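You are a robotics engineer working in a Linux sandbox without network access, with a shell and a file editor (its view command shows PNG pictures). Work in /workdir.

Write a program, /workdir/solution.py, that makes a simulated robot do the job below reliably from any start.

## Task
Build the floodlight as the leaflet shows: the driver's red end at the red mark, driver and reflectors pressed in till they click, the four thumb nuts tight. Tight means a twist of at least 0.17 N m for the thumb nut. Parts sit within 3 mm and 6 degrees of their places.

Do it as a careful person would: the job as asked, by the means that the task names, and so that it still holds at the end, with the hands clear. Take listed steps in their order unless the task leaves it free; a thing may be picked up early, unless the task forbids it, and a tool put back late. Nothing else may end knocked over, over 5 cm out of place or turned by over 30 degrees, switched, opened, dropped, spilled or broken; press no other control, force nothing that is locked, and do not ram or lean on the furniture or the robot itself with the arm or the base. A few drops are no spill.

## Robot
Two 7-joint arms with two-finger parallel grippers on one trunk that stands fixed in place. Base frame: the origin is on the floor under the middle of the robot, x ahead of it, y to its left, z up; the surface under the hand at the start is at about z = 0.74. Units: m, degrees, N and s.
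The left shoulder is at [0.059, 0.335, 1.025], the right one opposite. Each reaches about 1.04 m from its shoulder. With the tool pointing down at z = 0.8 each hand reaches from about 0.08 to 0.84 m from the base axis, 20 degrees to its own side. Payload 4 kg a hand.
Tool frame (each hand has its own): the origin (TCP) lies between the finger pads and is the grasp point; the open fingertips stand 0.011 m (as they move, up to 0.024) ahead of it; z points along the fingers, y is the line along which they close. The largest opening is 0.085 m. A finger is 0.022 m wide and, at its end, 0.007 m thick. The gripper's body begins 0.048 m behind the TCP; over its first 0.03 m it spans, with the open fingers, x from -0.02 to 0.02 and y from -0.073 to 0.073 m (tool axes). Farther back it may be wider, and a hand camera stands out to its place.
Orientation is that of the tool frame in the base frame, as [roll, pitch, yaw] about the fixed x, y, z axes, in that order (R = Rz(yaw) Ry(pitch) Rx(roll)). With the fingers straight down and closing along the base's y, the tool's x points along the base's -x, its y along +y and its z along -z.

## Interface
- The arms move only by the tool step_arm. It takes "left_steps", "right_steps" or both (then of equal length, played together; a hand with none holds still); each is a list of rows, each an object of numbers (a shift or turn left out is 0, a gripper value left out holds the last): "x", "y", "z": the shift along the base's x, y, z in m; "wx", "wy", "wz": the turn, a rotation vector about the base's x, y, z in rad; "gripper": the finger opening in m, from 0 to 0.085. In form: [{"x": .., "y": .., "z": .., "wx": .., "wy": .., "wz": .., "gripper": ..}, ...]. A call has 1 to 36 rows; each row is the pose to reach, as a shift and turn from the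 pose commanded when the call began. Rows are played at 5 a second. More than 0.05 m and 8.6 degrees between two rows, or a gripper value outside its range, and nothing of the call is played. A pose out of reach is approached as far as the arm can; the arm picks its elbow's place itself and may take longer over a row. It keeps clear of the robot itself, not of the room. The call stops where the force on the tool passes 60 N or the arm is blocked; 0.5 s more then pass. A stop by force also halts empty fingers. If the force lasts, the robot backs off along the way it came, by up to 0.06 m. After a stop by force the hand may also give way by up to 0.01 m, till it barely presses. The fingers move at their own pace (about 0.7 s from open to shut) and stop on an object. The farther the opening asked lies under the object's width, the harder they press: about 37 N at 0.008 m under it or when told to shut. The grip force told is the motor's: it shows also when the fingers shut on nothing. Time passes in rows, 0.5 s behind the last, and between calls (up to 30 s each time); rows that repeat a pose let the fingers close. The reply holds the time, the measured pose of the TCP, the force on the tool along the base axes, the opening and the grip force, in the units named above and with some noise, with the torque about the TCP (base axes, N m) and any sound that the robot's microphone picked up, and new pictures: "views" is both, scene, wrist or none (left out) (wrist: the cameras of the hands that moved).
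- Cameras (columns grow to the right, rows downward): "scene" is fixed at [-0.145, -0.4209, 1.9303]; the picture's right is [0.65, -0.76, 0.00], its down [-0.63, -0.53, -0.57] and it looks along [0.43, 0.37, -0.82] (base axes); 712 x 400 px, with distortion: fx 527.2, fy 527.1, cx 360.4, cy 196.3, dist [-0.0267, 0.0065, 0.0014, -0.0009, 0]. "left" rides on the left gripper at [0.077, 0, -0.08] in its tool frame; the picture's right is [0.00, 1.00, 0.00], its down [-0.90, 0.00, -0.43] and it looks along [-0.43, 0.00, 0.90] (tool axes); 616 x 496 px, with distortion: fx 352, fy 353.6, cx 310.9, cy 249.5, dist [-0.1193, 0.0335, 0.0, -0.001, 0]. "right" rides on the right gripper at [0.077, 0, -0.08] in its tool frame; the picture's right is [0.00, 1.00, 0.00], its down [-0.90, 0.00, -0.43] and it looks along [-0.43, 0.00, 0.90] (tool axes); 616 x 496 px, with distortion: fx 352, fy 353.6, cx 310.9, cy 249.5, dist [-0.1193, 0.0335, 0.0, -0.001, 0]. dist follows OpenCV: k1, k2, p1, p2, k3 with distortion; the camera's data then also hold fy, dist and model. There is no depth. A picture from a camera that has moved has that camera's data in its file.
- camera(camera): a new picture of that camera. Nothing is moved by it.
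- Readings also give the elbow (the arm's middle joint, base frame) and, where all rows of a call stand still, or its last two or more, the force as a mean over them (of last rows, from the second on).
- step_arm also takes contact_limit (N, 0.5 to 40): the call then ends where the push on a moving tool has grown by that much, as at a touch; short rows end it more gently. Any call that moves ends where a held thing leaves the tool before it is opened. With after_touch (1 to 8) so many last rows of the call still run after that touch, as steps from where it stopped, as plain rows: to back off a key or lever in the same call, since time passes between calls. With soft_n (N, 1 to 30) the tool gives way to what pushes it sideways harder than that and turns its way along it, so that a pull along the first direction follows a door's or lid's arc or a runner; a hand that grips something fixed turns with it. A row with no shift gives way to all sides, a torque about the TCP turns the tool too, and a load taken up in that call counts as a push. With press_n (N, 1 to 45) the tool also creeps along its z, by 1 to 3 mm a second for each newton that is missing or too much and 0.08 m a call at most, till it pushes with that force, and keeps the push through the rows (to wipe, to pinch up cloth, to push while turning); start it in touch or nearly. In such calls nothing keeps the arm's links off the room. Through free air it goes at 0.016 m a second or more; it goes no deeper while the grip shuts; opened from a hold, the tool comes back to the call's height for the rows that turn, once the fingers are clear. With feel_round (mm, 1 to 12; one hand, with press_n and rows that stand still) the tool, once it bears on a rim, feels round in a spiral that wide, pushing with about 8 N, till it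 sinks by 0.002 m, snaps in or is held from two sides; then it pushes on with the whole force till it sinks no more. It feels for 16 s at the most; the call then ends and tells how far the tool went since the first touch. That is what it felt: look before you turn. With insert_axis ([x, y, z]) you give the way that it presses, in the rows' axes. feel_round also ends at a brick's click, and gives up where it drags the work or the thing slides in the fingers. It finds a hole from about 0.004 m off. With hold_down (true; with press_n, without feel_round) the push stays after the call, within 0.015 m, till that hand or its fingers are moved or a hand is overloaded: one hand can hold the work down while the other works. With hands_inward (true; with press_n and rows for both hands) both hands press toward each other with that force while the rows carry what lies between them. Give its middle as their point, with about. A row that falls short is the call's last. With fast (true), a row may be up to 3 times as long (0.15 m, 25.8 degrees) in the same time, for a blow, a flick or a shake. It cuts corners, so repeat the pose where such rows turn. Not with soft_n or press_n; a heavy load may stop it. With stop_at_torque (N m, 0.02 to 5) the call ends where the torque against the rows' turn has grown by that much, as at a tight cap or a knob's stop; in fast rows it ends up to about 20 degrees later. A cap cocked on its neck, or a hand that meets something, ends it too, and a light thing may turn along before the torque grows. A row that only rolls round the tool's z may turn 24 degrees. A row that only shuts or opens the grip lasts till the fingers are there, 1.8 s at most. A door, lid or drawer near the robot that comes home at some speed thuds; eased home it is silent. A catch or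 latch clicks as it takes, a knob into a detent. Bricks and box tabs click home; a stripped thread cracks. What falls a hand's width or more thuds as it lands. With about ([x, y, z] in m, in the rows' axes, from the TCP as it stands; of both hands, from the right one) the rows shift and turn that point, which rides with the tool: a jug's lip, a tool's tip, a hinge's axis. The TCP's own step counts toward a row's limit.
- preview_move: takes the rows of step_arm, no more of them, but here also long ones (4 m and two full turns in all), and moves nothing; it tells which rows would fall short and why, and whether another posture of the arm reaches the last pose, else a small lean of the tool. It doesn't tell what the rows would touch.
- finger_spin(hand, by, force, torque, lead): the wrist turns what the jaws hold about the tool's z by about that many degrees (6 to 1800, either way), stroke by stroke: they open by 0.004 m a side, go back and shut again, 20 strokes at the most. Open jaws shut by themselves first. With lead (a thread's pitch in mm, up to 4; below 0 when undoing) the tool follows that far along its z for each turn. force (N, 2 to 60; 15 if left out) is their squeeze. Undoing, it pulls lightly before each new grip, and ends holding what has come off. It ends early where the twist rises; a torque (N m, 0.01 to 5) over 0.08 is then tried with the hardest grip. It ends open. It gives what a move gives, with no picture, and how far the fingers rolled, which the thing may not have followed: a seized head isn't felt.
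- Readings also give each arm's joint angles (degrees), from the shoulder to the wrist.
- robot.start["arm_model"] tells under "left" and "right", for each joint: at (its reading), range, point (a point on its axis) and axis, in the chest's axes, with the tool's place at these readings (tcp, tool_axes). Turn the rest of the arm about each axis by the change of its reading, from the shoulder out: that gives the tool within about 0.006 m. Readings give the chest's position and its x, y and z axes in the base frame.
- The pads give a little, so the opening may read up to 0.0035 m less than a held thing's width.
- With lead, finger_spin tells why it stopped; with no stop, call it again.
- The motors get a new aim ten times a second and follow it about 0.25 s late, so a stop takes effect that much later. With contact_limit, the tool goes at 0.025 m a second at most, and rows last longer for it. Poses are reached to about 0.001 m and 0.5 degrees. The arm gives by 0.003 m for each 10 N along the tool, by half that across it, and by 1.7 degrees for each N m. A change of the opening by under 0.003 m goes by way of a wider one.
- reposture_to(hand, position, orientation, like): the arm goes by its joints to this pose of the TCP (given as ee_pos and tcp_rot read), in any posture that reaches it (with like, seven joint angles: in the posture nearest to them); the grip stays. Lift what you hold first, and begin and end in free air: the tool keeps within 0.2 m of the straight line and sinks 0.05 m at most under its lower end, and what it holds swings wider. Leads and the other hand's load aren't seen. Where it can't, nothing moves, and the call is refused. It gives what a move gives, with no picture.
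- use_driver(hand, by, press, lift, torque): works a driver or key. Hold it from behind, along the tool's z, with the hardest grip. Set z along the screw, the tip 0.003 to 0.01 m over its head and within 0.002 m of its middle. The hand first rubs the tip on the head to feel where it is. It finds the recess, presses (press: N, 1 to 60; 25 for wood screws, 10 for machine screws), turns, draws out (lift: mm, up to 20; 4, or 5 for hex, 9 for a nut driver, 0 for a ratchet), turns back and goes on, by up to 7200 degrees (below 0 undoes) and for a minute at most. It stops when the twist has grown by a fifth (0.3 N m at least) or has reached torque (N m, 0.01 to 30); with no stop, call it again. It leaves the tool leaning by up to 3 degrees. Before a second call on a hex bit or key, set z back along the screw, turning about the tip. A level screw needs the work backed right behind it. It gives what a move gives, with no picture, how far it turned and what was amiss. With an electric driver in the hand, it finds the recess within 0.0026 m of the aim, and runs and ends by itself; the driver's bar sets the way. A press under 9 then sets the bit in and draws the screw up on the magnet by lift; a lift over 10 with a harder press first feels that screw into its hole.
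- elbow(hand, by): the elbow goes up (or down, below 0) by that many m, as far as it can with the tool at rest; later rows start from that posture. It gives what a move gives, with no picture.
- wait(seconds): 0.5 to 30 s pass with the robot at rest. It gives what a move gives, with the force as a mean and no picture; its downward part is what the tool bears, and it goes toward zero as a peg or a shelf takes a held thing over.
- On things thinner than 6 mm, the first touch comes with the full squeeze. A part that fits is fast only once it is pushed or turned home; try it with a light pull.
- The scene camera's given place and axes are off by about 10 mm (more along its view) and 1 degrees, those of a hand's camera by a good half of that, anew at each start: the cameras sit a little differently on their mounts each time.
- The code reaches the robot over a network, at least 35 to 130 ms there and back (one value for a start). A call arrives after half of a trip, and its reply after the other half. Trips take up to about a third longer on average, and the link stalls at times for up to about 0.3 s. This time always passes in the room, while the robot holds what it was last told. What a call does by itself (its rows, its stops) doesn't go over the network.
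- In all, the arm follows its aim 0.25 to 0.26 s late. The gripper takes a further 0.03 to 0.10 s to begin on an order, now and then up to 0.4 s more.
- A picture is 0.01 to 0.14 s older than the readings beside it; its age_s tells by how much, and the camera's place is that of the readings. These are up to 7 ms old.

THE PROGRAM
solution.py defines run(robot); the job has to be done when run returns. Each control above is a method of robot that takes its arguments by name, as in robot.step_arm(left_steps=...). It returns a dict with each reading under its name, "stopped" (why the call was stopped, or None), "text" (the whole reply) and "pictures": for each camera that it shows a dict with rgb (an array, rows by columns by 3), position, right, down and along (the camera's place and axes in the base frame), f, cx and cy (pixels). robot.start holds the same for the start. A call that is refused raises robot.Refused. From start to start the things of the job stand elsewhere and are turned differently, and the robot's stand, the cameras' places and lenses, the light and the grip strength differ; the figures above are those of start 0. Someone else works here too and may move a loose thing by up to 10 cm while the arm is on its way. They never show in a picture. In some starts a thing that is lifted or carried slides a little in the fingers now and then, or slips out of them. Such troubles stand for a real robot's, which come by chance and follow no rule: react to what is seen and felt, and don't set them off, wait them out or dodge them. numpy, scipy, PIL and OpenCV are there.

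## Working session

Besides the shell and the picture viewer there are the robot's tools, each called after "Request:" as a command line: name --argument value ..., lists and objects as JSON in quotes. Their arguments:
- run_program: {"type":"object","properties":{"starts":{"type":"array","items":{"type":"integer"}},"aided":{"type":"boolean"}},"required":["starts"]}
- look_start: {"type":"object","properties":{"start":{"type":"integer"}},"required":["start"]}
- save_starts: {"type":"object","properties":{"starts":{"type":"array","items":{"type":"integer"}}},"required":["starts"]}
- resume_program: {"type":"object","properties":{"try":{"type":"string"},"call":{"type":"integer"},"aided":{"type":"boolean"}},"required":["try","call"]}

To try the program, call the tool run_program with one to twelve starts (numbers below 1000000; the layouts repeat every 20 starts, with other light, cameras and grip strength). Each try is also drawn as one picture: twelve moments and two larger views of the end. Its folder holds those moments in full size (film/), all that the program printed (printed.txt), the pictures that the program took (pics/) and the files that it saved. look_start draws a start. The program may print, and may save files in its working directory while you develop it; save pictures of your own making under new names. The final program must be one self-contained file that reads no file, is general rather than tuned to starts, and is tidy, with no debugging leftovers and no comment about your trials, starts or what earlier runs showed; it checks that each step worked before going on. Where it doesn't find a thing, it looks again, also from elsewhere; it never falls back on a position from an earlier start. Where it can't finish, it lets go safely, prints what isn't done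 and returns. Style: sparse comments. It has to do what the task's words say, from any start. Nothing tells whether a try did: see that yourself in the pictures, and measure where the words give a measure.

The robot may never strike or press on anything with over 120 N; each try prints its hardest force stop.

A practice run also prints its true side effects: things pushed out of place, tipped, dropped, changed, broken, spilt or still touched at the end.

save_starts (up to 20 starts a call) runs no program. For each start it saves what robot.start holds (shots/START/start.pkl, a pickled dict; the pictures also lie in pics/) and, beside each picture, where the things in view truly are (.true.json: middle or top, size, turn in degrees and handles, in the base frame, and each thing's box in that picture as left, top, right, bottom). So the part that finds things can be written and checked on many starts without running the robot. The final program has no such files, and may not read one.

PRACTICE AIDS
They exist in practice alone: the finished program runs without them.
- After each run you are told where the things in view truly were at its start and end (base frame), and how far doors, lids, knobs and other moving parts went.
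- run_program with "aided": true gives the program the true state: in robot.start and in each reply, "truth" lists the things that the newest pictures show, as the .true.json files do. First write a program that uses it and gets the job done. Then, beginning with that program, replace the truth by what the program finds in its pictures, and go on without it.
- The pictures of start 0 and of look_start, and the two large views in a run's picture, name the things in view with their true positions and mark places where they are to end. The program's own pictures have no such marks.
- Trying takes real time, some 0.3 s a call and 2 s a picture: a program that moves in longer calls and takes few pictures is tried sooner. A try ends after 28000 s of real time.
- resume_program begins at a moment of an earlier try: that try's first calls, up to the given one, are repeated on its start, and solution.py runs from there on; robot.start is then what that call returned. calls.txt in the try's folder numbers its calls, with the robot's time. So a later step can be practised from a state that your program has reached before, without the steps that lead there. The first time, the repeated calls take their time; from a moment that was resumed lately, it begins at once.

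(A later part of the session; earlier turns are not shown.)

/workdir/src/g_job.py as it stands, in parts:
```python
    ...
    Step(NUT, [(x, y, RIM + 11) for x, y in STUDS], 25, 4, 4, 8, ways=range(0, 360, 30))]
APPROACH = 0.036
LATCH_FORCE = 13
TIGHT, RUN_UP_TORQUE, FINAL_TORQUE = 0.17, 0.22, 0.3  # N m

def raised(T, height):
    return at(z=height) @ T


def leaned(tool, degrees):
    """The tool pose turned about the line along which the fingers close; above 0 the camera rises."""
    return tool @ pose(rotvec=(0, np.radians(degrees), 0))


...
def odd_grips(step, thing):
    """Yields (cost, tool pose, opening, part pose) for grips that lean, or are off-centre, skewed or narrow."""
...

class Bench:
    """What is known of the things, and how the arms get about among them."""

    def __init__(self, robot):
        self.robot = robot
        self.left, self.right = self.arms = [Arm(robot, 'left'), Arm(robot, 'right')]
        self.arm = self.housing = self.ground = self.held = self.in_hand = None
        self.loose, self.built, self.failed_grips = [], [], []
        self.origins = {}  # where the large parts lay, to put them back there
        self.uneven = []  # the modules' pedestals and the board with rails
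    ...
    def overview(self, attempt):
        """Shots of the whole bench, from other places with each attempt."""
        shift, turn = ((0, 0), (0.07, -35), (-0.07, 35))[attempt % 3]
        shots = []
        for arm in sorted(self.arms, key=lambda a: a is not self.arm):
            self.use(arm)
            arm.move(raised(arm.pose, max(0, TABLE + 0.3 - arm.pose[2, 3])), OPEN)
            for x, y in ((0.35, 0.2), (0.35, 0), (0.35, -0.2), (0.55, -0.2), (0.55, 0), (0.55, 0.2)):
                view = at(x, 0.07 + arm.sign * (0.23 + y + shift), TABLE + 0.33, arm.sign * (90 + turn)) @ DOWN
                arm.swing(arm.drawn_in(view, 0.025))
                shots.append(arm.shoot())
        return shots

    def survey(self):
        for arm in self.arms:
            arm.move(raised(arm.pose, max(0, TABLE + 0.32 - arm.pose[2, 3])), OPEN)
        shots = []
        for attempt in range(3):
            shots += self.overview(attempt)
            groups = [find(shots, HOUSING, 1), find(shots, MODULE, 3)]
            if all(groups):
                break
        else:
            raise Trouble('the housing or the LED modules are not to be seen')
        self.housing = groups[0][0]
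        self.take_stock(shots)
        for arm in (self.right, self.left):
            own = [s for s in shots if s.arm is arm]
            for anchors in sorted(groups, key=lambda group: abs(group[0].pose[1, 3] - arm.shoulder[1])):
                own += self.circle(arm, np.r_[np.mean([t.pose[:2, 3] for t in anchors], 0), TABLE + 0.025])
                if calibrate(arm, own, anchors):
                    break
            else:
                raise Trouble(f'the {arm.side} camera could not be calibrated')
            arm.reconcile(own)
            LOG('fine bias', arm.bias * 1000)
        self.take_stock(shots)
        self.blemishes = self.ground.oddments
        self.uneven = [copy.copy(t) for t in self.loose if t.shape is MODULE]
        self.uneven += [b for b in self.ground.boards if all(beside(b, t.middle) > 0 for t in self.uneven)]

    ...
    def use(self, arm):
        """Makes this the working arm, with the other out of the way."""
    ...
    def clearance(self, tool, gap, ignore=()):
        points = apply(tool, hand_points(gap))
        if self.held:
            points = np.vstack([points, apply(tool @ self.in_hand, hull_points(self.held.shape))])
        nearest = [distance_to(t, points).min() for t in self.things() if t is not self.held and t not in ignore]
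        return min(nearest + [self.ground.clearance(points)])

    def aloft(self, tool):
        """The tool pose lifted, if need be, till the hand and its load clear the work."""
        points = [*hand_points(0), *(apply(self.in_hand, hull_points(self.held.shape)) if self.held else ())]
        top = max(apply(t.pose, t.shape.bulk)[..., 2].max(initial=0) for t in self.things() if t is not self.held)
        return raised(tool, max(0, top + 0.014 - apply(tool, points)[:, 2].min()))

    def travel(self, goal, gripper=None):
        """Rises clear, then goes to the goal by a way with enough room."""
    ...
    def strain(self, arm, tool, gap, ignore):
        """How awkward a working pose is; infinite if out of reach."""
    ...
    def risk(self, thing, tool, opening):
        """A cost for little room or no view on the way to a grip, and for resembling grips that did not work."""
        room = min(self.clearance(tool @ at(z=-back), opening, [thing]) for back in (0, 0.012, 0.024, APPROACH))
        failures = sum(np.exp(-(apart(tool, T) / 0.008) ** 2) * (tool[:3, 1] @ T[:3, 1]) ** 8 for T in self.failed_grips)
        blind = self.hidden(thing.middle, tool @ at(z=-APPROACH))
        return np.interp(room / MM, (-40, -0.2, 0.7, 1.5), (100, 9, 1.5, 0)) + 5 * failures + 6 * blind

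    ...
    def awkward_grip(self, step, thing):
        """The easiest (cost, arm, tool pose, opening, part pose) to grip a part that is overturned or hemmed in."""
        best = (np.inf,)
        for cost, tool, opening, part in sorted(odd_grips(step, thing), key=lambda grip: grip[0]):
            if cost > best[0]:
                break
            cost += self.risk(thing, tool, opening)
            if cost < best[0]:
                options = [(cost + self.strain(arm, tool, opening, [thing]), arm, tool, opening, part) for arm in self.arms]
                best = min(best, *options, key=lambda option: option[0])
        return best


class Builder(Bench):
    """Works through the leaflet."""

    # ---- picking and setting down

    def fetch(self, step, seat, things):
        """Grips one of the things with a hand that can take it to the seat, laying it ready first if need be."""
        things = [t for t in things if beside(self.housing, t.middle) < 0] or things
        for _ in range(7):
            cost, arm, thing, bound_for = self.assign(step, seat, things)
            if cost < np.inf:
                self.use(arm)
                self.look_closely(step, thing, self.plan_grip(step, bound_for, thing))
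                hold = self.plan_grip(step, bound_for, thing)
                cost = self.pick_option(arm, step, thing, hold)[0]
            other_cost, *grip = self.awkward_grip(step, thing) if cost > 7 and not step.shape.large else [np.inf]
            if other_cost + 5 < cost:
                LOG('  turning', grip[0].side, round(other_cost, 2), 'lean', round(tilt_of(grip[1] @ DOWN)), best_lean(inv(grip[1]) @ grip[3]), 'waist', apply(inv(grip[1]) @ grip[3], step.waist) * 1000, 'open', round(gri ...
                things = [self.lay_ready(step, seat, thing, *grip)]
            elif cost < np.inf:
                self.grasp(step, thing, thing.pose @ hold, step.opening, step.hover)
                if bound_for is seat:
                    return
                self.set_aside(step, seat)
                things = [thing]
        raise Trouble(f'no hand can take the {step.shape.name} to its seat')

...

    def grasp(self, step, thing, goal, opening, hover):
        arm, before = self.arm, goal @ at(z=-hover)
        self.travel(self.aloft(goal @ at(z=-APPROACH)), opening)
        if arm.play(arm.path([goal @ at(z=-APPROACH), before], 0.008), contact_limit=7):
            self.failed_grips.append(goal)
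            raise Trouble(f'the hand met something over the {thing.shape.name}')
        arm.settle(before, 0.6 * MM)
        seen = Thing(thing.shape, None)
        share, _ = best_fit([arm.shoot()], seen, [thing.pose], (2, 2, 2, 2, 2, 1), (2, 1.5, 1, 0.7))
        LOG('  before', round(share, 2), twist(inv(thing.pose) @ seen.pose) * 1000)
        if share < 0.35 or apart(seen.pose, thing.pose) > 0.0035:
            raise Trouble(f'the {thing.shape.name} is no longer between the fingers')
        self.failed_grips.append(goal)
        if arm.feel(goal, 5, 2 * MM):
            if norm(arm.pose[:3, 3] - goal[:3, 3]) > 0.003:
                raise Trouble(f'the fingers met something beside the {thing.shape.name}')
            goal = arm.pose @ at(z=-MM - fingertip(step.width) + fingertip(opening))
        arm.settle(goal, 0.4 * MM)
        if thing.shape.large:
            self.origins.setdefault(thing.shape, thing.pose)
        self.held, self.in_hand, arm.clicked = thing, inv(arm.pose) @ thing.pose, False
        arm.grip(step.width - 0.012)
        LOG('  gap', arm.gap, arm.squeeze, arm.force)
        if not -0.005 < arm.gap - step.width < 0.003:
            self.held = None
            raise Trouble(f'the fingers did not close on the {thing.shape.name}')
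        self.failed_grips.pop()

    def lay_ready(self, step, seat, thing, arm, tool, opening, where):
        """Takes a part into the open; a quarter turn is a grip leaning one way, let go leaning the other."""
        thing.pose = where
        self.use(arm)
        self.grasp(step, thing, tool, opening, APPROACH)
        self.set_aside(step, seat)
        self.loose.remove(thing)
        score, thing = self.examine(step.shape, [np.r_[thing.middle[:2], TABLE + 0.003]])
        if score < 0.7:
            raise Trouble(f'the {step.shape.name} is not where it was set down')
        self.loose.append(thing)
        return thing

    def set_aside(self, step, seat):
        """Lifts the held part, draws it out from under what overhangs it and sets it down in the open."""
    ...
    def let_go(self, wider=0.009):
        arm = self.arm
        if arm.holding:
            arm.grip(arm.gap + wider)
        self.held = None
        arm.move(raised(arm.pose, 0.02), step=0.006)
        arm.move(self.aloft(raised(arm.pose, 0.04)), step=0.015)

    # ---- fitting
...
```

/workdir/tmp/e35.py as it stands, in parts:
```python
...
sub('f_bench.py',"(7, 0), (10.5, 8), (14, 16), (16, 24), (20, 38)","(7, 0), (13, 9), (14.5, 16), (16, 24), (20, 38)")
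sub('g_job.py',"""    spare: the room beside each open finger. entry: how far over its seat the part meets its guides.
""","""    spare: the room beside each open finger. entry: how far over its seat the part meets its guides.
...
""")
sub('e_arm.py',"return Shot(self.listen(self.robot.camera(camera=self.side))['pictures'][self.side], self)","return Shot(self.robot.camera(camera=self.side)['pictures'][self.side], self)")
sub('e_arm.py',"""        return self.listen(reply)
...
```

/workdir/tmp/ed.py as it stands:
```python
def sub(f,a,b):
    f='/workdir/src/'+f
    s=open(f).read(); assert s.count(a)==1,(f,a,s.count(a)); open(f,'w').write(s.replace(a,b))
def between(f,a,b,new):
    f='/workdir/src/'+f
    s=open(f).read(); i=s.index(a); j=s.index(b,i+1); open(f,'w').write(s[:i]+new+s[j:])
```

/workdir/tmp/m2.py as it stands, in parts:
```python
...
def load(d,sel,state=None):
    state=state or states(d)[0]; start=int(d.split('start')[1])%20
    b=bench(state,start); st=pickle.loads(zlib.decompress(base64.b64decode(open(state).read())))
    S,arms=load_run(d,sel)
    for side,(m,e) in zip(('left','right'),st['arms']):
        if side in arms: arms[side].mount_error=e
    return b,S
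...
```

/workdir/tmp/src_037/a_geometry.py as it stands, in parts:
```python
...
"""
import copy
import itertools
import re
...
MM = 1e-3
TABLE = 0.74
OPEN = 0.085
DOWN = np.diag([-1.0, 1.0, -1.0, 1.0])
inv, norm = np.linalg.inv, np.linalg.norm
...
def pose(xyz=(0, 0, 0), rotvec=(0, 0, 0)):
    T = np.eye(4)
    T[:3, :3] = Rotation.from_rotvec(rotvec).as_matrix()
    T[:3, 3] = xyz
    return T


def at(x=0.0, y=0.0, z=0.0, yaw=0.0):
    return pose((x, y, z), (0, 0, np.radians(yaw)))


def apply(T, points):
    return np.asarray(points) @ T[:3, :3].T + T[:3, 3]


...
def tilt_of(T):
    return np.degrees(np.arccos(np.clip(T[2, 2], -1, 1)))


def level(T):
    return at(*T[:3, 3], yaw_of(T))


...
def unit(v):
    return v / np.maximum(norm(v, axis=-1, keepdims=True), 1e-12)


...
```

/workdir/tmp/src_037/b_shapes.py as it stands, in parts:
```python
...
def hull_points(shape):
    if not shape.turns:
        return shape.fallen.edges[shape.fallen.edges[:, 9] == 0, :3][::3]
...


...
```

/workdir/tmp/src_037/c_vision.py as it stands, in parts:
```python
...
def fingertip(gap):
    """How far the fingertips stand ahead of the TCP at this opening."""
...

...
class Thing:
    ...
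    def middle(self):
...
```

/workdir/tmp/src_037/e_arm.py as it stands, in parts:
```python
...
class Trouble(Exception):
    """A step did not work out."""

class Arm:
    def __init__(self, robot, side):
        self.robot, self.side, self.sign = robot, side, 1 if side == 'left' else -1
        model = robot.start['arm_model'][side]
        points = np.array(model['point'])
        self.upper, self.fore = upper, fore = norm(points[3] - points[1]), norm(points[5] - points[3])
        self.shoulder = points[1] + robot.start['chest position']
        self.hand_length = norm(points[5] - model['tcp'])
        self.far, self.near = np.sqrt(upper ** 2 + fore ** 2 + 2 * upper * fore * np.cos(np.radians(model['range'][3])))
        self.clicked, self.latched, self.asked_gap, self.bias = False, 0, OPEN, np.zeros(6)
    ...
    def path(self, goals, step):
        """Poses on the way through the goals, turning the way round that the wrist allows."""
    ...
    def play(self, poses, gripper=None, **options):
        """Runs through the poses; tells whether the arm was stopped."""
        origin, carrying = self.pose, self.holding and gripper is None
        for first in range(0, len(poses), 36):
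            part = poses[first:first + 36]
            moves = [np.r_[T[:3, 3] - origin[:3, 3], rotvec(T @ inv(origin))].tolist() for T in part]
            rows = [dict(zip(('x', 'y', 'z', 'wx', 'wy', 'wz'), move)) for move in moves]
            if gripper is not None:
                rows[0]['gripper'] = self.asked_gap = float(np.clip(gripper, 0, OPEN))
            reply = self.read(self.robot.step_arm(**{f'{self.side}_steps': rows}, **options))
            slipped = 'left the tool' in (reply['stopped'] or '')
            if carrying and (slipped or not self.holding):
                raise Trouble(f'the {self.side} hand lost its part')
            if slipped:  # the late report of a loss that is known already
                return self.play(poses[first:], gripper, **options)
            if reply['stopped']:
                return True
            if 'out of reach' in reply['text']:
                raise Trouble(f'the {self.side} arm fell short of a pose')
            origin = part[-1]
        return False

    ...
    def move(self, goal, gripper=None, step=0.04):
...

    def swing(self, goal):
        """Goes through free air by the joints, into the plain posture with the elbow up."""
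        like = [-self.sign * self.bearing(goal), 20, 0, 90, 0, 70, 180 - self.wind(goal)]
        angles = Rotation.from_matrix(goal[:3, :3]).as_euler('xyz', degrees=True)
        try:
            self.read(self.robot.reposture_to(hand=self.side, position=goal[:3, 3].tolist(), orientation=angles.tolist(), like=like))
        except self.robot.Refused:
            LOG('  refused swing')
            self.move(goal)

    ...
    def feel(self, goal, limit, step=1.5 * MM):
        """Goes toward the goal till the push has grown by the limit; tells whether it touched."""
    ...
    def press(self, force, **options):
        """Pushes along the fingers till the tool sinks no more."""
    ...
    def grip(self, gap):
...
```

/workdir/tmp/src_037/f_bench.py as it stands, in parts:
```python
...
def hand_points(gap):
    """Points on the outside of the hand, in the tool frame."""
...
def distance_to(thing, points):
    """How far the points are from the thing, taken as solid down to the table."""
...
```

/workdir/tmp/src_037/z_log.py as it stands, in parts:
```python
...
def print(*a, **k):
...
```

View /workdir/tmp/a.png

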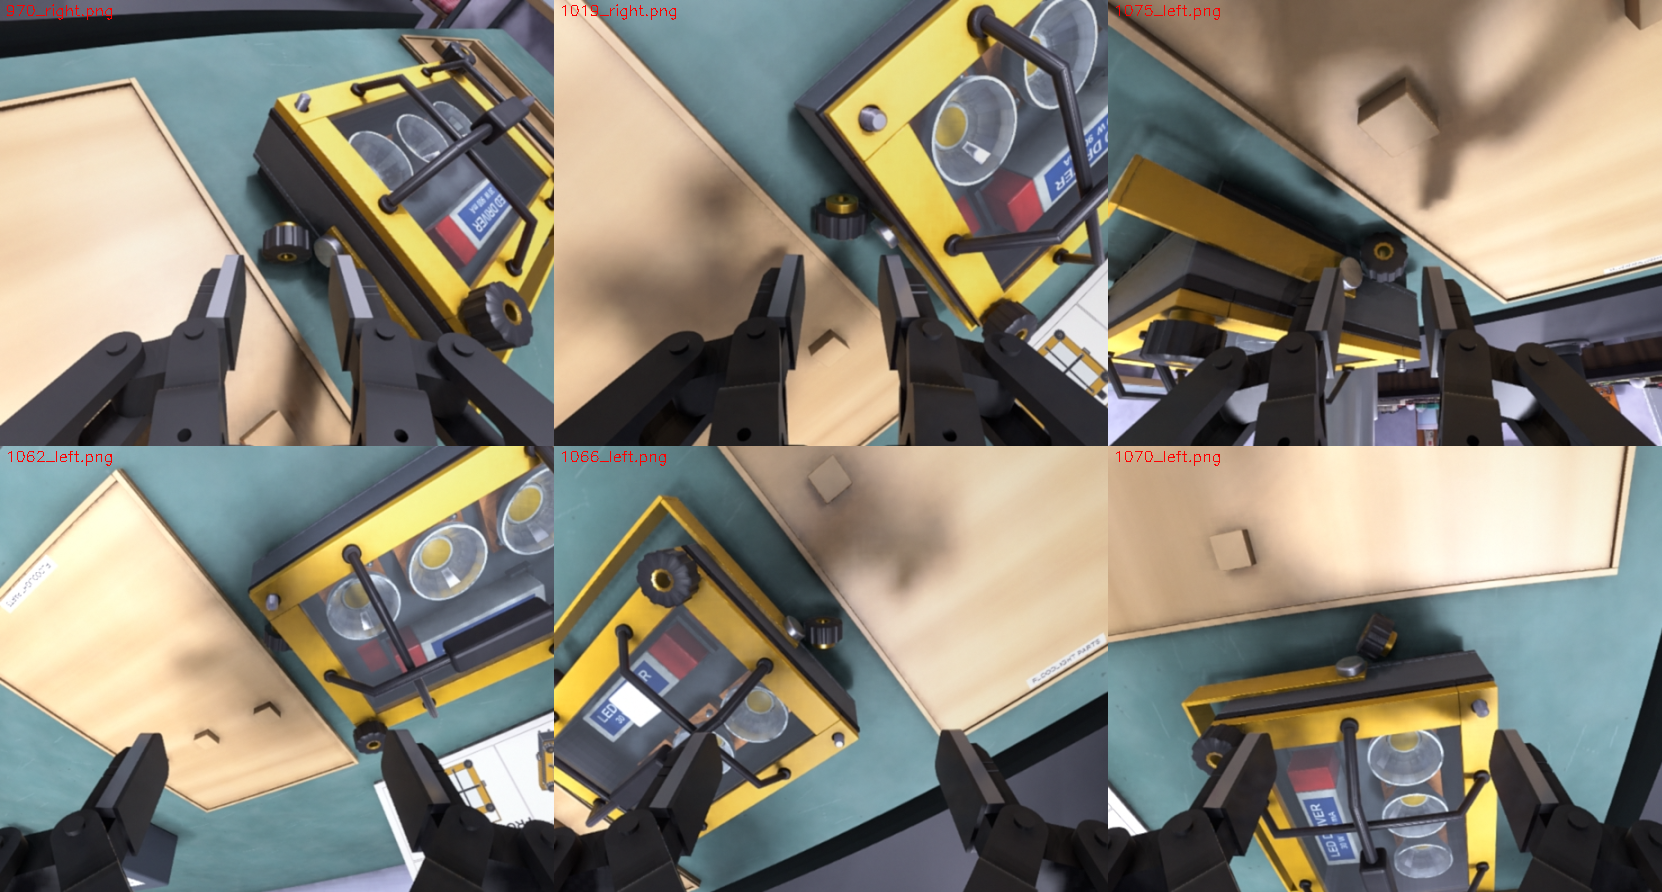

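```bash
cd /workdir/tmp; cat dev.py | head -60; python3 - <<'E'
import json,numpy as np,cv2
D='/workdir/runs/037_start91/pics/'
def ray(n,u,v):
    j=json.load(open(D+n+'.json')); K=np.array([[j['f'],0,j['cx']],[0,j['fy'],j['cy']],[0,0,1]])
    p=cv2.undistortPoints(np.array([[[u,v]]],float),K,np.array(j['dist']))[0,0]
    d=p[0]*np.array(j['right'])+p[1]*np.array(j['down'])+np.array(j['along']); return np.array(j['position']),d/np.linalg.norm(d)
def tri(R):
    A=sum(np.eye(3)-np.outer(d,d) for o,d in R); b=sum((np.eye(3)-np.outer(d,d))@o for o,d in R); return np.linalg.solve(A,b)*1000
s=1/.9
print('bolt face',tri([ray('1066_left',(797-554)*s,(627-446)*s),ray('1070_left',(1349-1108)*s,(662-446)*s),ray('1075_left',(1352-1108)*s,272*s)]))
print('stud top',tri([ray('1066_left',(839-554)*s,(739-446)*s),ray('1070_left',(1482-1108)*s,(709-446)*s),ray('1062_left',272*s,(601-446)*s)]))
E
```

```text
import glob,pickle,types,sys
for _f in sorted(glob.glob('/workdir/src/[a-y]_*.py')): exec(compile(open(_f).read(),_f,'exec'))
class FakeArm:
    def __init__(s,side='left',err=None):
        s.side=side; s.gap=.085; s.mount=np.eye(4); s.mount[:3]=np.c_[[0,1,0],[-.9026,0,-.4305],[-.4305,0,.9026],[.077,0,-.08]]
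        s.mount_error=np.eye(4) if err is None else pose(err[:3]*1e-3,err[3:6]*1e-3); s.held=None; s.balance=1; s.pose=np.eye(4)
def shot(f,arm):
    d=pickle.load(open(f,'rb')); arm.gap=d['read'][arm.side+'_finger_gap']; return Shot(d,arm)
def files(r): return sorted(glob.glob(f'/workdir/runs/{r:03d}_*/v*pkl'))
def bgr(s): return s.rgb.clip(0,255).astype(np.uint8)[:,:,::-1].copy()
def sheet(ims,cols,name='/workdir/tmp/a.png'):
    ims=list(ims)
    while len(ims)%cols: ims.append(ims[0]*0)
    cv2.imwrite(name,np.vstack([np.hstack(ims[k:k+cols]) for k in range(0,len(ims),cols)]))
np.set_printoptions(suppress=True,linewidth=170,precision=2)
def overlay(s,things,others=(),zoom=1,crop=None):
    im=cv2.resize(bgr(s),None,fx=zoom,fy=zoom,interpolation=cv2.INTER_CUBIC); allp=[]
    for t in things:
        l,uv,n,e=visible_edges(s,t,others)
        if len(uv)<1: continue
        m,st=find_edges(s,uv,n,e,2.0); allp.append(uv)
        for p,a,b in zip(uv,m,st): cv2.circle(im,tuple((((p+.5)*zoom-.5)*16).round().astype(int)),int(10+4*zoom),(0,255,0) if b>2.5 and abs(a)<1 else (255,0,255),-1,cv2.LINE_AA,4)
    if crop:
        c=(np.vstack(allp).mean(0) if allp else np.array([308,248]))*zoom
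        im=cv2.getRectSubPix(im,crop,tuple(c.round()))
    return im
def load_run(d,sel=None):
    arms={}; S=[]
    for side in ('left','right'):
        F=sorted(glob.glob(f'/workdir/runs/{d}/v*{side}.pkl'))
        if F: arms[side]=FakeArm(side); arms[side].balance=colour_balance(cv2.imdecode(pickle.load(open(F[0],'rb'))['rgb'],1))
    for i,f in enumerate(sorted(glob.glob(f'/workdir/runs/{d}/v*pkl'))):
        if sel is not None and i+1 not in sel: continue
        e=pickle.load(open(f,'rb')); e['rgb']=cv2.imdecode(e['rgb'],1); a=arms.setdefault(e['side'],FakeArm(e['side'])); a.mount=e['mount']; a.mount_error=e['err']; a.gap=e['read'][a.side+'_finger_gap']
        s=Shot(e,a); s.truth=e['truth']; s.n=i+1; S.append(s)
    return S,arms
NAMES={'floodlight housing':HOUSING,'led module':MODULE,'seal frame':SEAL,'glazed cover':COVER,'led driver':DRIVER,'reflector cup':CUP,'thumb nut':NUT}
def true_things(start):
    T={}
    import json
    for c in ('scene','left','right'):
        for t in json.load(open(f'/workdir/shots/{start%20}/pics/000_{c}.true.json'))['things']:
            if t['name'] in NAMES:
                th=Thing(NAMES[t['name']],at(*t['centre'],t['yaw'])@at(0,-.014*(t['name']=='floodlight housing'),-t['size'][2]/2)); th.tilt=t['tilt']; T[tuple(t['centre'])]=th
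    return list(T.values())
bolt face [395.57021921  21.74448716 763.98282008]
stud top [334.44446987  33.6375394  797.88036405]
```

```bash
cd /workdir/tmp; cat > e38.py <<'E'
from ed import *
sub('a_geometry.py',"import copy\n","import contextlib\nimport copy\n")
sub('e_arm.py','''class Arm:
''','''class FellShort(Trouble):
    """An arm did not reach a pose."""


class Arm:
''')
sub('e_arm.py',"raise Trouble(f'the {self.side} arm fell short","raise FellShort(f'the {self.side} arm fell short")
sub('e_arm.py','''    def swing(self, goal):''','''    def rise(self):
        """Takes the open hand up into free air and sets it upright."""
        with contextlib.suppress(FellShort):
            self.move(at(z=max(0, TABLE + 0.3 - self.pose[2, 3])) @ level(self.pose) @ DOWN, OPEN)
        if self.pose[2, 3] < TABLE + 0.17:
            raise Trouble(f'the {self.side} hand does not get clear of the work')

    def swing(self, goal):''')
sub('g_job.py',"arm.move(raised(arm.pose, max(0, TABLE + 0.3 - arm.pose[2, 3])), OPEN)","arm.rise()")
sub('g_job.py',"arm.move(raised(arm.pose, max(0, TABLE + 0.32 - arm.pose[2, 3])), OPEN)","arm.rise()")
sub('g_job.py',"""        arm.move(raised(arm.pose, 0.02), step=0.006)
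        arm.move(self.aloft(raised(arm.pose, 0.04)), step=0.015)
""","""        with contextlib.suppress(FellShort):
            arm.move(raised(arm.pose, 0.02), step=0.006)
            arm.move(self.aloft(raised(arm.pose, 0.04)), step=0.015)
""")
sub('g_job.py','''class Bench:
''','''def rough_grips(thing):
    """Yields the same for grips from any side, in which the part may turn as the fingers close."""
    hull = apply(thing.pose, hull_points(thing.shape))
    for yaw, lean, depth, aside in itertools.product(range(0, 360, 15), (-15, 0, 15, 35), (3, -1), (0, -4, 4, -8, 8)):
        upright = at(*thing.middle, yaw) @ DOWN
        span = (hull - thing.middle) @ upright[:3, 1]
        opening = np.ptp(span) + 5 * MM
        tool = leaned(upright, lean) @ at(aside * MM, (span.min() + span.max()) / 2, depth * MM - fingertip(opening))
        if opening < 0.06 and apply(tool, hand_points(opening))[:, 2].min() > thing.foot + MM:
            yield 7 + abs(lean) / 50 + abs(aside) / 5 + (depth < 0), tool, opening, thing.pose


class Bench:
''')
sub('g_job.py',"sorted(odd_grips(step, thing), key","sorted([*odd_grips(step, thing), *rough_grips(thing)], key")
sub('g_job.py','''

class Builder(Bench):''','''
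    def way_out(self, thing):
        """The short slide that gives a hemmed-in part the most room."""
        outline = apply(thing.pose, hull_points(thing.shape)) * (1, 1, 0) + (0, 0, thing.foot)

        def room(shift, height):
            points = outline + (*shift, height)
            return min(self.ground.clearance(points), *(distance_to(t, points).min() for t in self.things() if t is not thing))

        least = min(0, room((0, 0), 0.004)) - MM
        shifts = [d * np.array([np.cos(a), np.sin(a)]) for d in (0.008, 0.014, 0.022, 0.03) for a in np.radians(range(0, 360, 15))]
        free = [shift for shift in shifts if all(room(u * shift, 0.004) > least for u in (0.25, 0.5, 0.75, 1))]
        return at(*max(free or shifts[:24], key=lambda shift: min(room(shift, 0.02), 0.018) + 0.05 * norm(shift)))

    def drag_option(self, thing, slide):
        """The easiest (cost, arm, tool pose) to set the shut fingertips on the part for this slide."""
        top, options = apply(thing.pose, hull_points(thing.shape))[:, 2].max(), []
        for yaw, lean, ahead in itertools.product(range(0, 360, 15), (0, -15, 15), (0, 0.005)):
            spot = thing.middle[:2] + ahead * unit(slide[:2, 3])
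            tool = leaned(at(*spot, top, yaw) @ DOWN, lean) @ at(z=-fingertip(0))
            cost = abs(lean) / 10 + 100 * ahead + self.risk(thing, tool, 0) + self.risk(thing, slide @ tool, 0)
            options += [(cost + self.strain(arm, tool, 0, [thing]), arm, tool) for arm in self.arms]
        return min(options, key=lambda option: option[0])


class Builder(Bench):''')
sub('g_job.py',"""            if other_cost + 5 < cost:
""","""            if not step.shape.large and min(cost, other_cost) > WEDGED:
                things = [self.drag_out(step, thing)]
            elif other_cost + 5 < cost:
""")
sub('g_job.py',"APPROACH = 0.036\n","APPROACH = 0.036\nWEDGED = 16  # a part whose best grip costs more is dragged free first\n")
sub('g_job.py',"    def grasp(self, step, thing, goal, opening, hover):","    def grasp(self, step, thing, goal, opening, hover, exact=True):")
sub('g_job.py',"""        arm.grip(step.width - 0.012)
""","""        arm.grip(step.width - 0.012 if exact else 0)
""")
sub('g_job.py',"""        if not -0.005 < arm.gap - step.width < 0.003:
""","""        if not (-0.005 < arm.gap - step.width < 0.003 if exact else arm.holding):
""")
between('g_job.py',"        self.grasp(step, thing, tool, opening, APPROACH)\n","        self.loose.remove(thing)\n",'''        self.grasp(step, thing, tool, opening, APPROACH, exact=False)
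        self.set_aside(step, seat)
        return self.find_again(step, thing, TABLE + 0.003)

    def drag_out(self, step, thing):
        """Slides a wedged part toward the open under the shut fingertips."""
        slide = self.way_out(thing)
        cost, arm, tool = self.drag_option(thing, slide)
        LOG('  drag', arm.side, round(cost, 1), slide[:2, 3] * 1000, 'lean', round(tilt_of(tool @ DOWN)))
        if cost == np.inf:
            raise Trouble(f'the {step.shape.name} is out of reach')
        self.use(arm)
        self.travel(self.aloft(tool @ at(z=-APPROACH)), 0)
        arm.play(arm.path([tool @ at(z=-APPROACH), tool, raised(tool, -0.018)], 2 * MM), contact_limit=3)
        if arm.pose[2, 3] > tool[2, 3] + 0.006:
            self.failed_grips.append(tool)
            raise Trouble(f'the hand met something over the {step.shape.name}')
        arm.press(4)
        arm.feel(slide @ arm.pose, 6, 2 * MM)
        arm.press(1)
        self.let_go()
        thing.pose = at(*(arm.pose - tool)[:2, 3] / 2) @ thing.pose
        return self.find_again(step, thing, max(thing.foot, TABLE))

    def find_again(self, step, thing, floor):
''')
sub('g_job.py',"[np.r_[thing.middle[:2], TABLE + 0.003]])","[np.r_[thing.middle[:2], floor]])")
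sub('g_job.py',"is not where it was set down')","is not where it was left')")
E
python3 e38.py; cd ..; ./build.sh; sed -n '/^def find_fallen/,/^def calibrate/p' src/d_search.py; grep -n "def likeness" -A14 src/d_search.py
```

```text
def find_fallen(shots, shape, centre, others):
    """Yields (likeness, thing) for the likeliest resting poses near the centre."""
    steps = np.arange(-0.03, 0.03, 2 * MM)
    spots = centre + list(itertools.product(steps, steps, [0]))
    spots = spots[np.all([distance_to(o, spots + (0, 0, 0.014)) > 0.007 for o in others], 0)]
    views = best_views(shots, Thing(shape, at(*centre)), others) if len(spots) else []
    for shot in views:
        if coloured(sample(shot.rgb, shot.project(2 * spots - centre)), shape.fallen.paint[0][0]).any():
            for where in scan_fallen(shot, shape, spots):
                thing, ray = Thing(shape, where), shot.pose[:3, 3] - where[:3, 3]
                guesses = [at(*ray * height * MM / ray[2]) @ where for height in (-4, 2, 9, 16)]
                yield likeness(views, thing, guesses, others), thing


def fit_in_fingers(shot, shape, in_hand):
    """Fits a part at the fingertips, given about where it is in the tool frame; gives (share, pose).

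    A larger slip is believed only where it matches clearly better than a smaller one.
    """
    thing, guess = Thing(HELD_CUP if shape is CUP else shape, None), shot.tool @ in_hand
    slips = [shot.tool @ pose((x, 0, z), (0, a, 0)) @ in_hand
             for x in (0, -0.005, 0.005) for z in (0, -0.005, 0.005) for a in (0, -0.2, 0.2)]
    fine, wide = (1, 1, 0.7, 0.5), (2, 1.5, 1, 0.7, 0.5)
    if shape.turns:
        stages = [([guess], (1, 0.5, 0.5, 0.3, 0.5, 0.5), fine, 0.8), ([guess], (3, 1, 3, 0.5, 4, 1.5), wide, 0.8)]
    else:  # a round part rolls between the fingers, and one shot tells its distance poorly
        rolled = [shot.tool @ at(x * MM) @ in_hand for x in (0, -2, 2)]
        stages = [([guess], (1, 0.5, 0.1, 0.2, 0.2, 0.1), fine, 0.6),
                  (rolled, (2, 1, 0.1, 0.2, 0.2, 0.1), wide, 0.48 if shape is CUP else 0.72)]
    best = -1, guess
    for guesses, freedom, reaches, enough in stages + [(slips, (4, 1, 4, 0.5, 8, 2), (3, *wide), 0)]:
        share, _ = best_fit([shot], thing, guesses, freedom, reaches)
        LOG('     stage', round(share, 2), twist(inv(guess) @ thing.pose) * 1000)
        if share > best[0] + 0.06:
            best = share, thing.pose
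        if best[0] > enough and norm(best[1][:3, 3] - guess[:3, 3]) < 2.3 * MM:
            break
    return best


def calibrate(arm, shots, anchors):
152:def likeness(shots, thing, guesses, others):
153-    """Fits the thing freely and rates how well its edges and colours match; a clear match gives about 1."""
154-    share, points = best_fit(shots, thing, guesses, (4, 4, 4, 8, 8, 6), (2.5, 2, 1.5, 1, 1, 0.7), others)
155-    if thing.foot < TABLE - 0.006 or any(o.shape is thing.shape and norm(o.middle - thing.middle) < 0.015
156-                                         for o in others if o is not thing):
157-        return 0
158-    views = max(len(shots), 2)
159-    shown = min(1, points / (0.2 * views * len(thing.looks.edges)))
160-    return share * shown + sum(paint_match(shot, thing, others) for shot in shots) / (3 * views)
161-
162-
163-def find_fallen(shots, shape, centre, others):
164-    """Yields (likeness, thing) for the likeliest resting poses near the centre."""
165-    steps = np.arange(-0.03, 0.03, 2 * MM)
166-    spots = centre + list(itertools.product(steps, steps, [0]))
```

```bash
cd /workdir; ls; wc -l src/*.py solution.py tmp/solution_037.py; cat build.sh; cat tmp/e38.py
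```

```text
__pycache__
build.sh
pics
runs
shots
solution.py
src
start0
tmp
    81 src/a_geometry.py
   184 src/b_shapes.py
   219 src/c_vision.py
   234 src/d_search.py
   216 src/e_arm.py
   116 src/f_bench.py
   763 src/g_job.py
    76 src/z_log.py
  1889 solution.py
  1713 tmp/solution_037.py
  5491 total
#!/bin/bash
# build.sh [statefile [extra.py]]: dev build with logging; "final": clean build
cd /workdir
if [ "$1" = final ]; then cat src/[a-y]_*.py | grep -v -E '^\s*LOG\(' > solution.py
else cat src/[a-z]_*.py > solution.py
  if [ -n "$1" ]; then echo "_STATE = '$(cat $1)'" >> solution.py; echo "_BASE = $(basename $1 | tr -dc 0-9)" >> solution.py; fi
  if [ -n "$2" ]; then cat $2 >> solution.py; fi
fi
python3 -m py_compile solution.py
from ed import *
sub('a_geometry.py',"import copy\n","import contextlib\nimport copy\n")
sub('e_arm.py','''class Arm:
''','''class FellShort(Trouble):
    """An arm did not reach a pose."""


class Arm:
''')
sub('e_arm.py',"raise Trouble(f'the {self.side} arm fell short","raise FellShort(f'the {self.side} arm fell short")
sub('e_arm.py','''    def swing(self, goal):''','''    def rise(self):
        """Takes the open hand up into free air and sets it upright."""
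        with contextlib.suppress(FellShort):
            self.move(at(z=max(0, TABLE + 0.3 - self.pose[2, 3])) @ level(self.pose) @ DOWN, OPEN)
        if self.pose[2, 3] < TABLE + 0.17:
            raise Trouble(f'the {self.side} hand does not get clear of the work')

    def swing(self, goal):''')
sub('g_job.py',"arm.move(raised(arm.pose, max(0, TABLE + 0.3 - arm.pose[2, 3])), OPEN)","arm.rise()")
sub('g_job.py',"arm.move(raised(arm.pose, max(0, TABLE + 0.32 - arm.pose[2, 3])), OPEN)","arm.rise()")
sub('g_job.py',"""        arm.move(raised(arm.pose, 0.02), step=0.006)
        arm.move(self.aloft(raised(arm.pose, 0.04)), step=0.015)
""","""        with contextlib.suppress(FellShort):
            arm.move(raised(arm.pose, 0.02), step=0.006)
            arm.move(self.aloft(raised(arm.pose, 0.04)), step=0.015)
""")
sub('g_job.py','''class Bench:
''','''def rough_grips(thing):
    """Yields the same for grips from any side, in which the part may turn as the fingers close."""
    hull = apply(thing.pose, hull_points(thing.shape))
    for yaw, lean, depth, aside in itertools.product(range(0, 360, 15), (-15, 0, 15, 35), (3, -1), (0, -4, 4, -8, 8)):
        upright = at(*thing.middle, yaw) @ DOWN
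        span = (hull - thing.middle) @ upright[:3, 1]
        opening = np.ptp(span) + 5 * MM
        tool = leaned(upright, lean) @ at(aside * MM, (span.min() + span.max()) / 2, depth * MM - fingertip(opening))
        if opening < 0.06 and apply(tool, hand_points(opening))[:, 2].min() > thing.foot + MM:
            yield 7 + abs(lean) / 50 + abs(aside) / 5 + (depth < 0), tool, opening, thing.pose


class Bench:
''')
sub('g_job.py',"sorted(odd_grips(step, thing), key","sorted([*odd_grips(step, thing), *rough_grips(thing)], key")
sub('g_job.py','''

class Builder(Bench):''','''
    def way_out(self, thing):
        """The short slide that gives a hemmed-in part the most room."""
        outline = apply(thing.pose, hull_points(thing.shape)) * (1, 1, 0) + (0, 0, thing.foot)

        def room(shift, height):
            points = outline + (*shift, height)
            return min(self.ground.clearance(points), *(distance_to(t, points).min() for t in self.things() if t is not thing))

        least = min(0, room((0, 0), 0.004)) - MM
        shifts = [d * np.array([np.cos(a), np.sin(a)]) for d in (0.008, 0.014, 0.022, 0.03) for a in np.radians(range(0, 360, 15))]
        free = [shift for shift in shifts if all(room(u * shift, 0.004) > least for u in (0.25, 0.5, 0.75, 1))]
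        return at(*max(free or shifts[:24], key=lambda shift: min(room(shift, 0.02), 0.018) + 0.05 * norm(shift)))

    def drag_option(self, thing, slide):
        """The easiest (cost, arm, tool pose) to set the shut fingertips on the part for this slide."""
        top, options = apply(thing.pose, hull_points(thing.shape))[:, 2].max(), []
        for yaw, lean, ahead in itertools.product(range(0, 360, 15), (0, -15, 15), (0, 0.005)):
            spot = thing.middle[:2] + ahead * unit(slide[:2, 3])
            tool = leaned(at(*spot, top, yaw) @ DOWN, lean) @ at(z=-fingertip(0))
            cost = abs(lean) / 10 + 100 * ahead + self.risk(thing, tool, 0) + self.risk(thing, slide @ tool, 0)
            options += [(cost + self.strain(arm, tool, 0, [thing]), arm, tool) for arm in self.arms]
        return min(options, key=lambda option: option[0])


class Builder(Bench):''')
sub('g_job.py',"""            if other_cost + 5 < cost:
""","""            if not step.shape.large and min(cost, other_cost) > WEDGED:
                things = [self.drag_out(step, thing)]
            elif other_cost + 5 < cost:
""")
sub('g_job.py',"APPROACH = 0.036\n","APPROACH = 0.036\nWEDGED = 16  # a part whose best grip costs more is dragged free first\n")
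sub('g_job.py',"    def grasp(self, step, thing, goal, opening, hover):","    def grasp(self, step, thing, goal, opening, hover, exact=True):")
sub('g_job.py',"""        arm.grip(step.width - 0.012)
""","""        arm.grip(step.width - 0.012 if exact else 0)
""")
sub('g_job.py',"""        if not -0.005 < arm.gap - step.width < 0.003:
""","""        if not (-0.005 < arm.gap - step.width < 0.003 if exact else arm.holding):
""")
between('g_job.py',"        self.grasp(step, thing, tool, opening, APPROACH)\n","        self.loose.remove(thing)\n",'''        self.grasp(step, thing, tool, opening, APPROACH, exact=False)
        self.set_aside(step, seat)
        return self.find_again(step, thing, TABLE + 0.003)

    def drag_out(self, step, thing):
        """Slides a wedged part toward the open under the shut fingertips."""
        slide = self.way_out(thing)
        cost, arm, tool = self.drag_option(thing, slide)
        LOG('  drag', arm.side, round(cost, 1), slide[:2, 3] * 1000, 'lean', round(tilt_of(tool @ DOWN)))
        if cost == np.inf:
            raise Trouble(f'the {step.shape.name} is out of reach')
        self.use(arm)
        self.travel(self.aloft(tool @ at(z=-APPROACH)), 0)
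        arm.play(arm.path([tool @ at(z=-APPROACH), tool, raised(tool, -0.018)], 2 * MM), contact_limit=3)
        if arm.pose[2, 3] > tool[2, 3] + 0.006:
            self.failed_grips.append(tool)
            raise Trouble(f'the hand met something over the {step.shape.name}')
        arm.press(4)
        arm.feel(slide @ arm.pose, 6, 2 * MM)
        arm.press(1)
        self.let_go()
        thing.pose = at(*(arm.pose - tool)[:2, 3] / 2) @ thing.pose
        return self.find_again(step, thing, max(thing.foot, TABLE))

    def find_again(self, step, thing, floor):
''')
sub('g_job.py',"[np.r_[thing.middle[:2], TABLE + 0.003]])","[np.r_[thing.middle[:2], floor]])")
sub('g_job.py',"is not where it was set down')","is not where it was left')")
```

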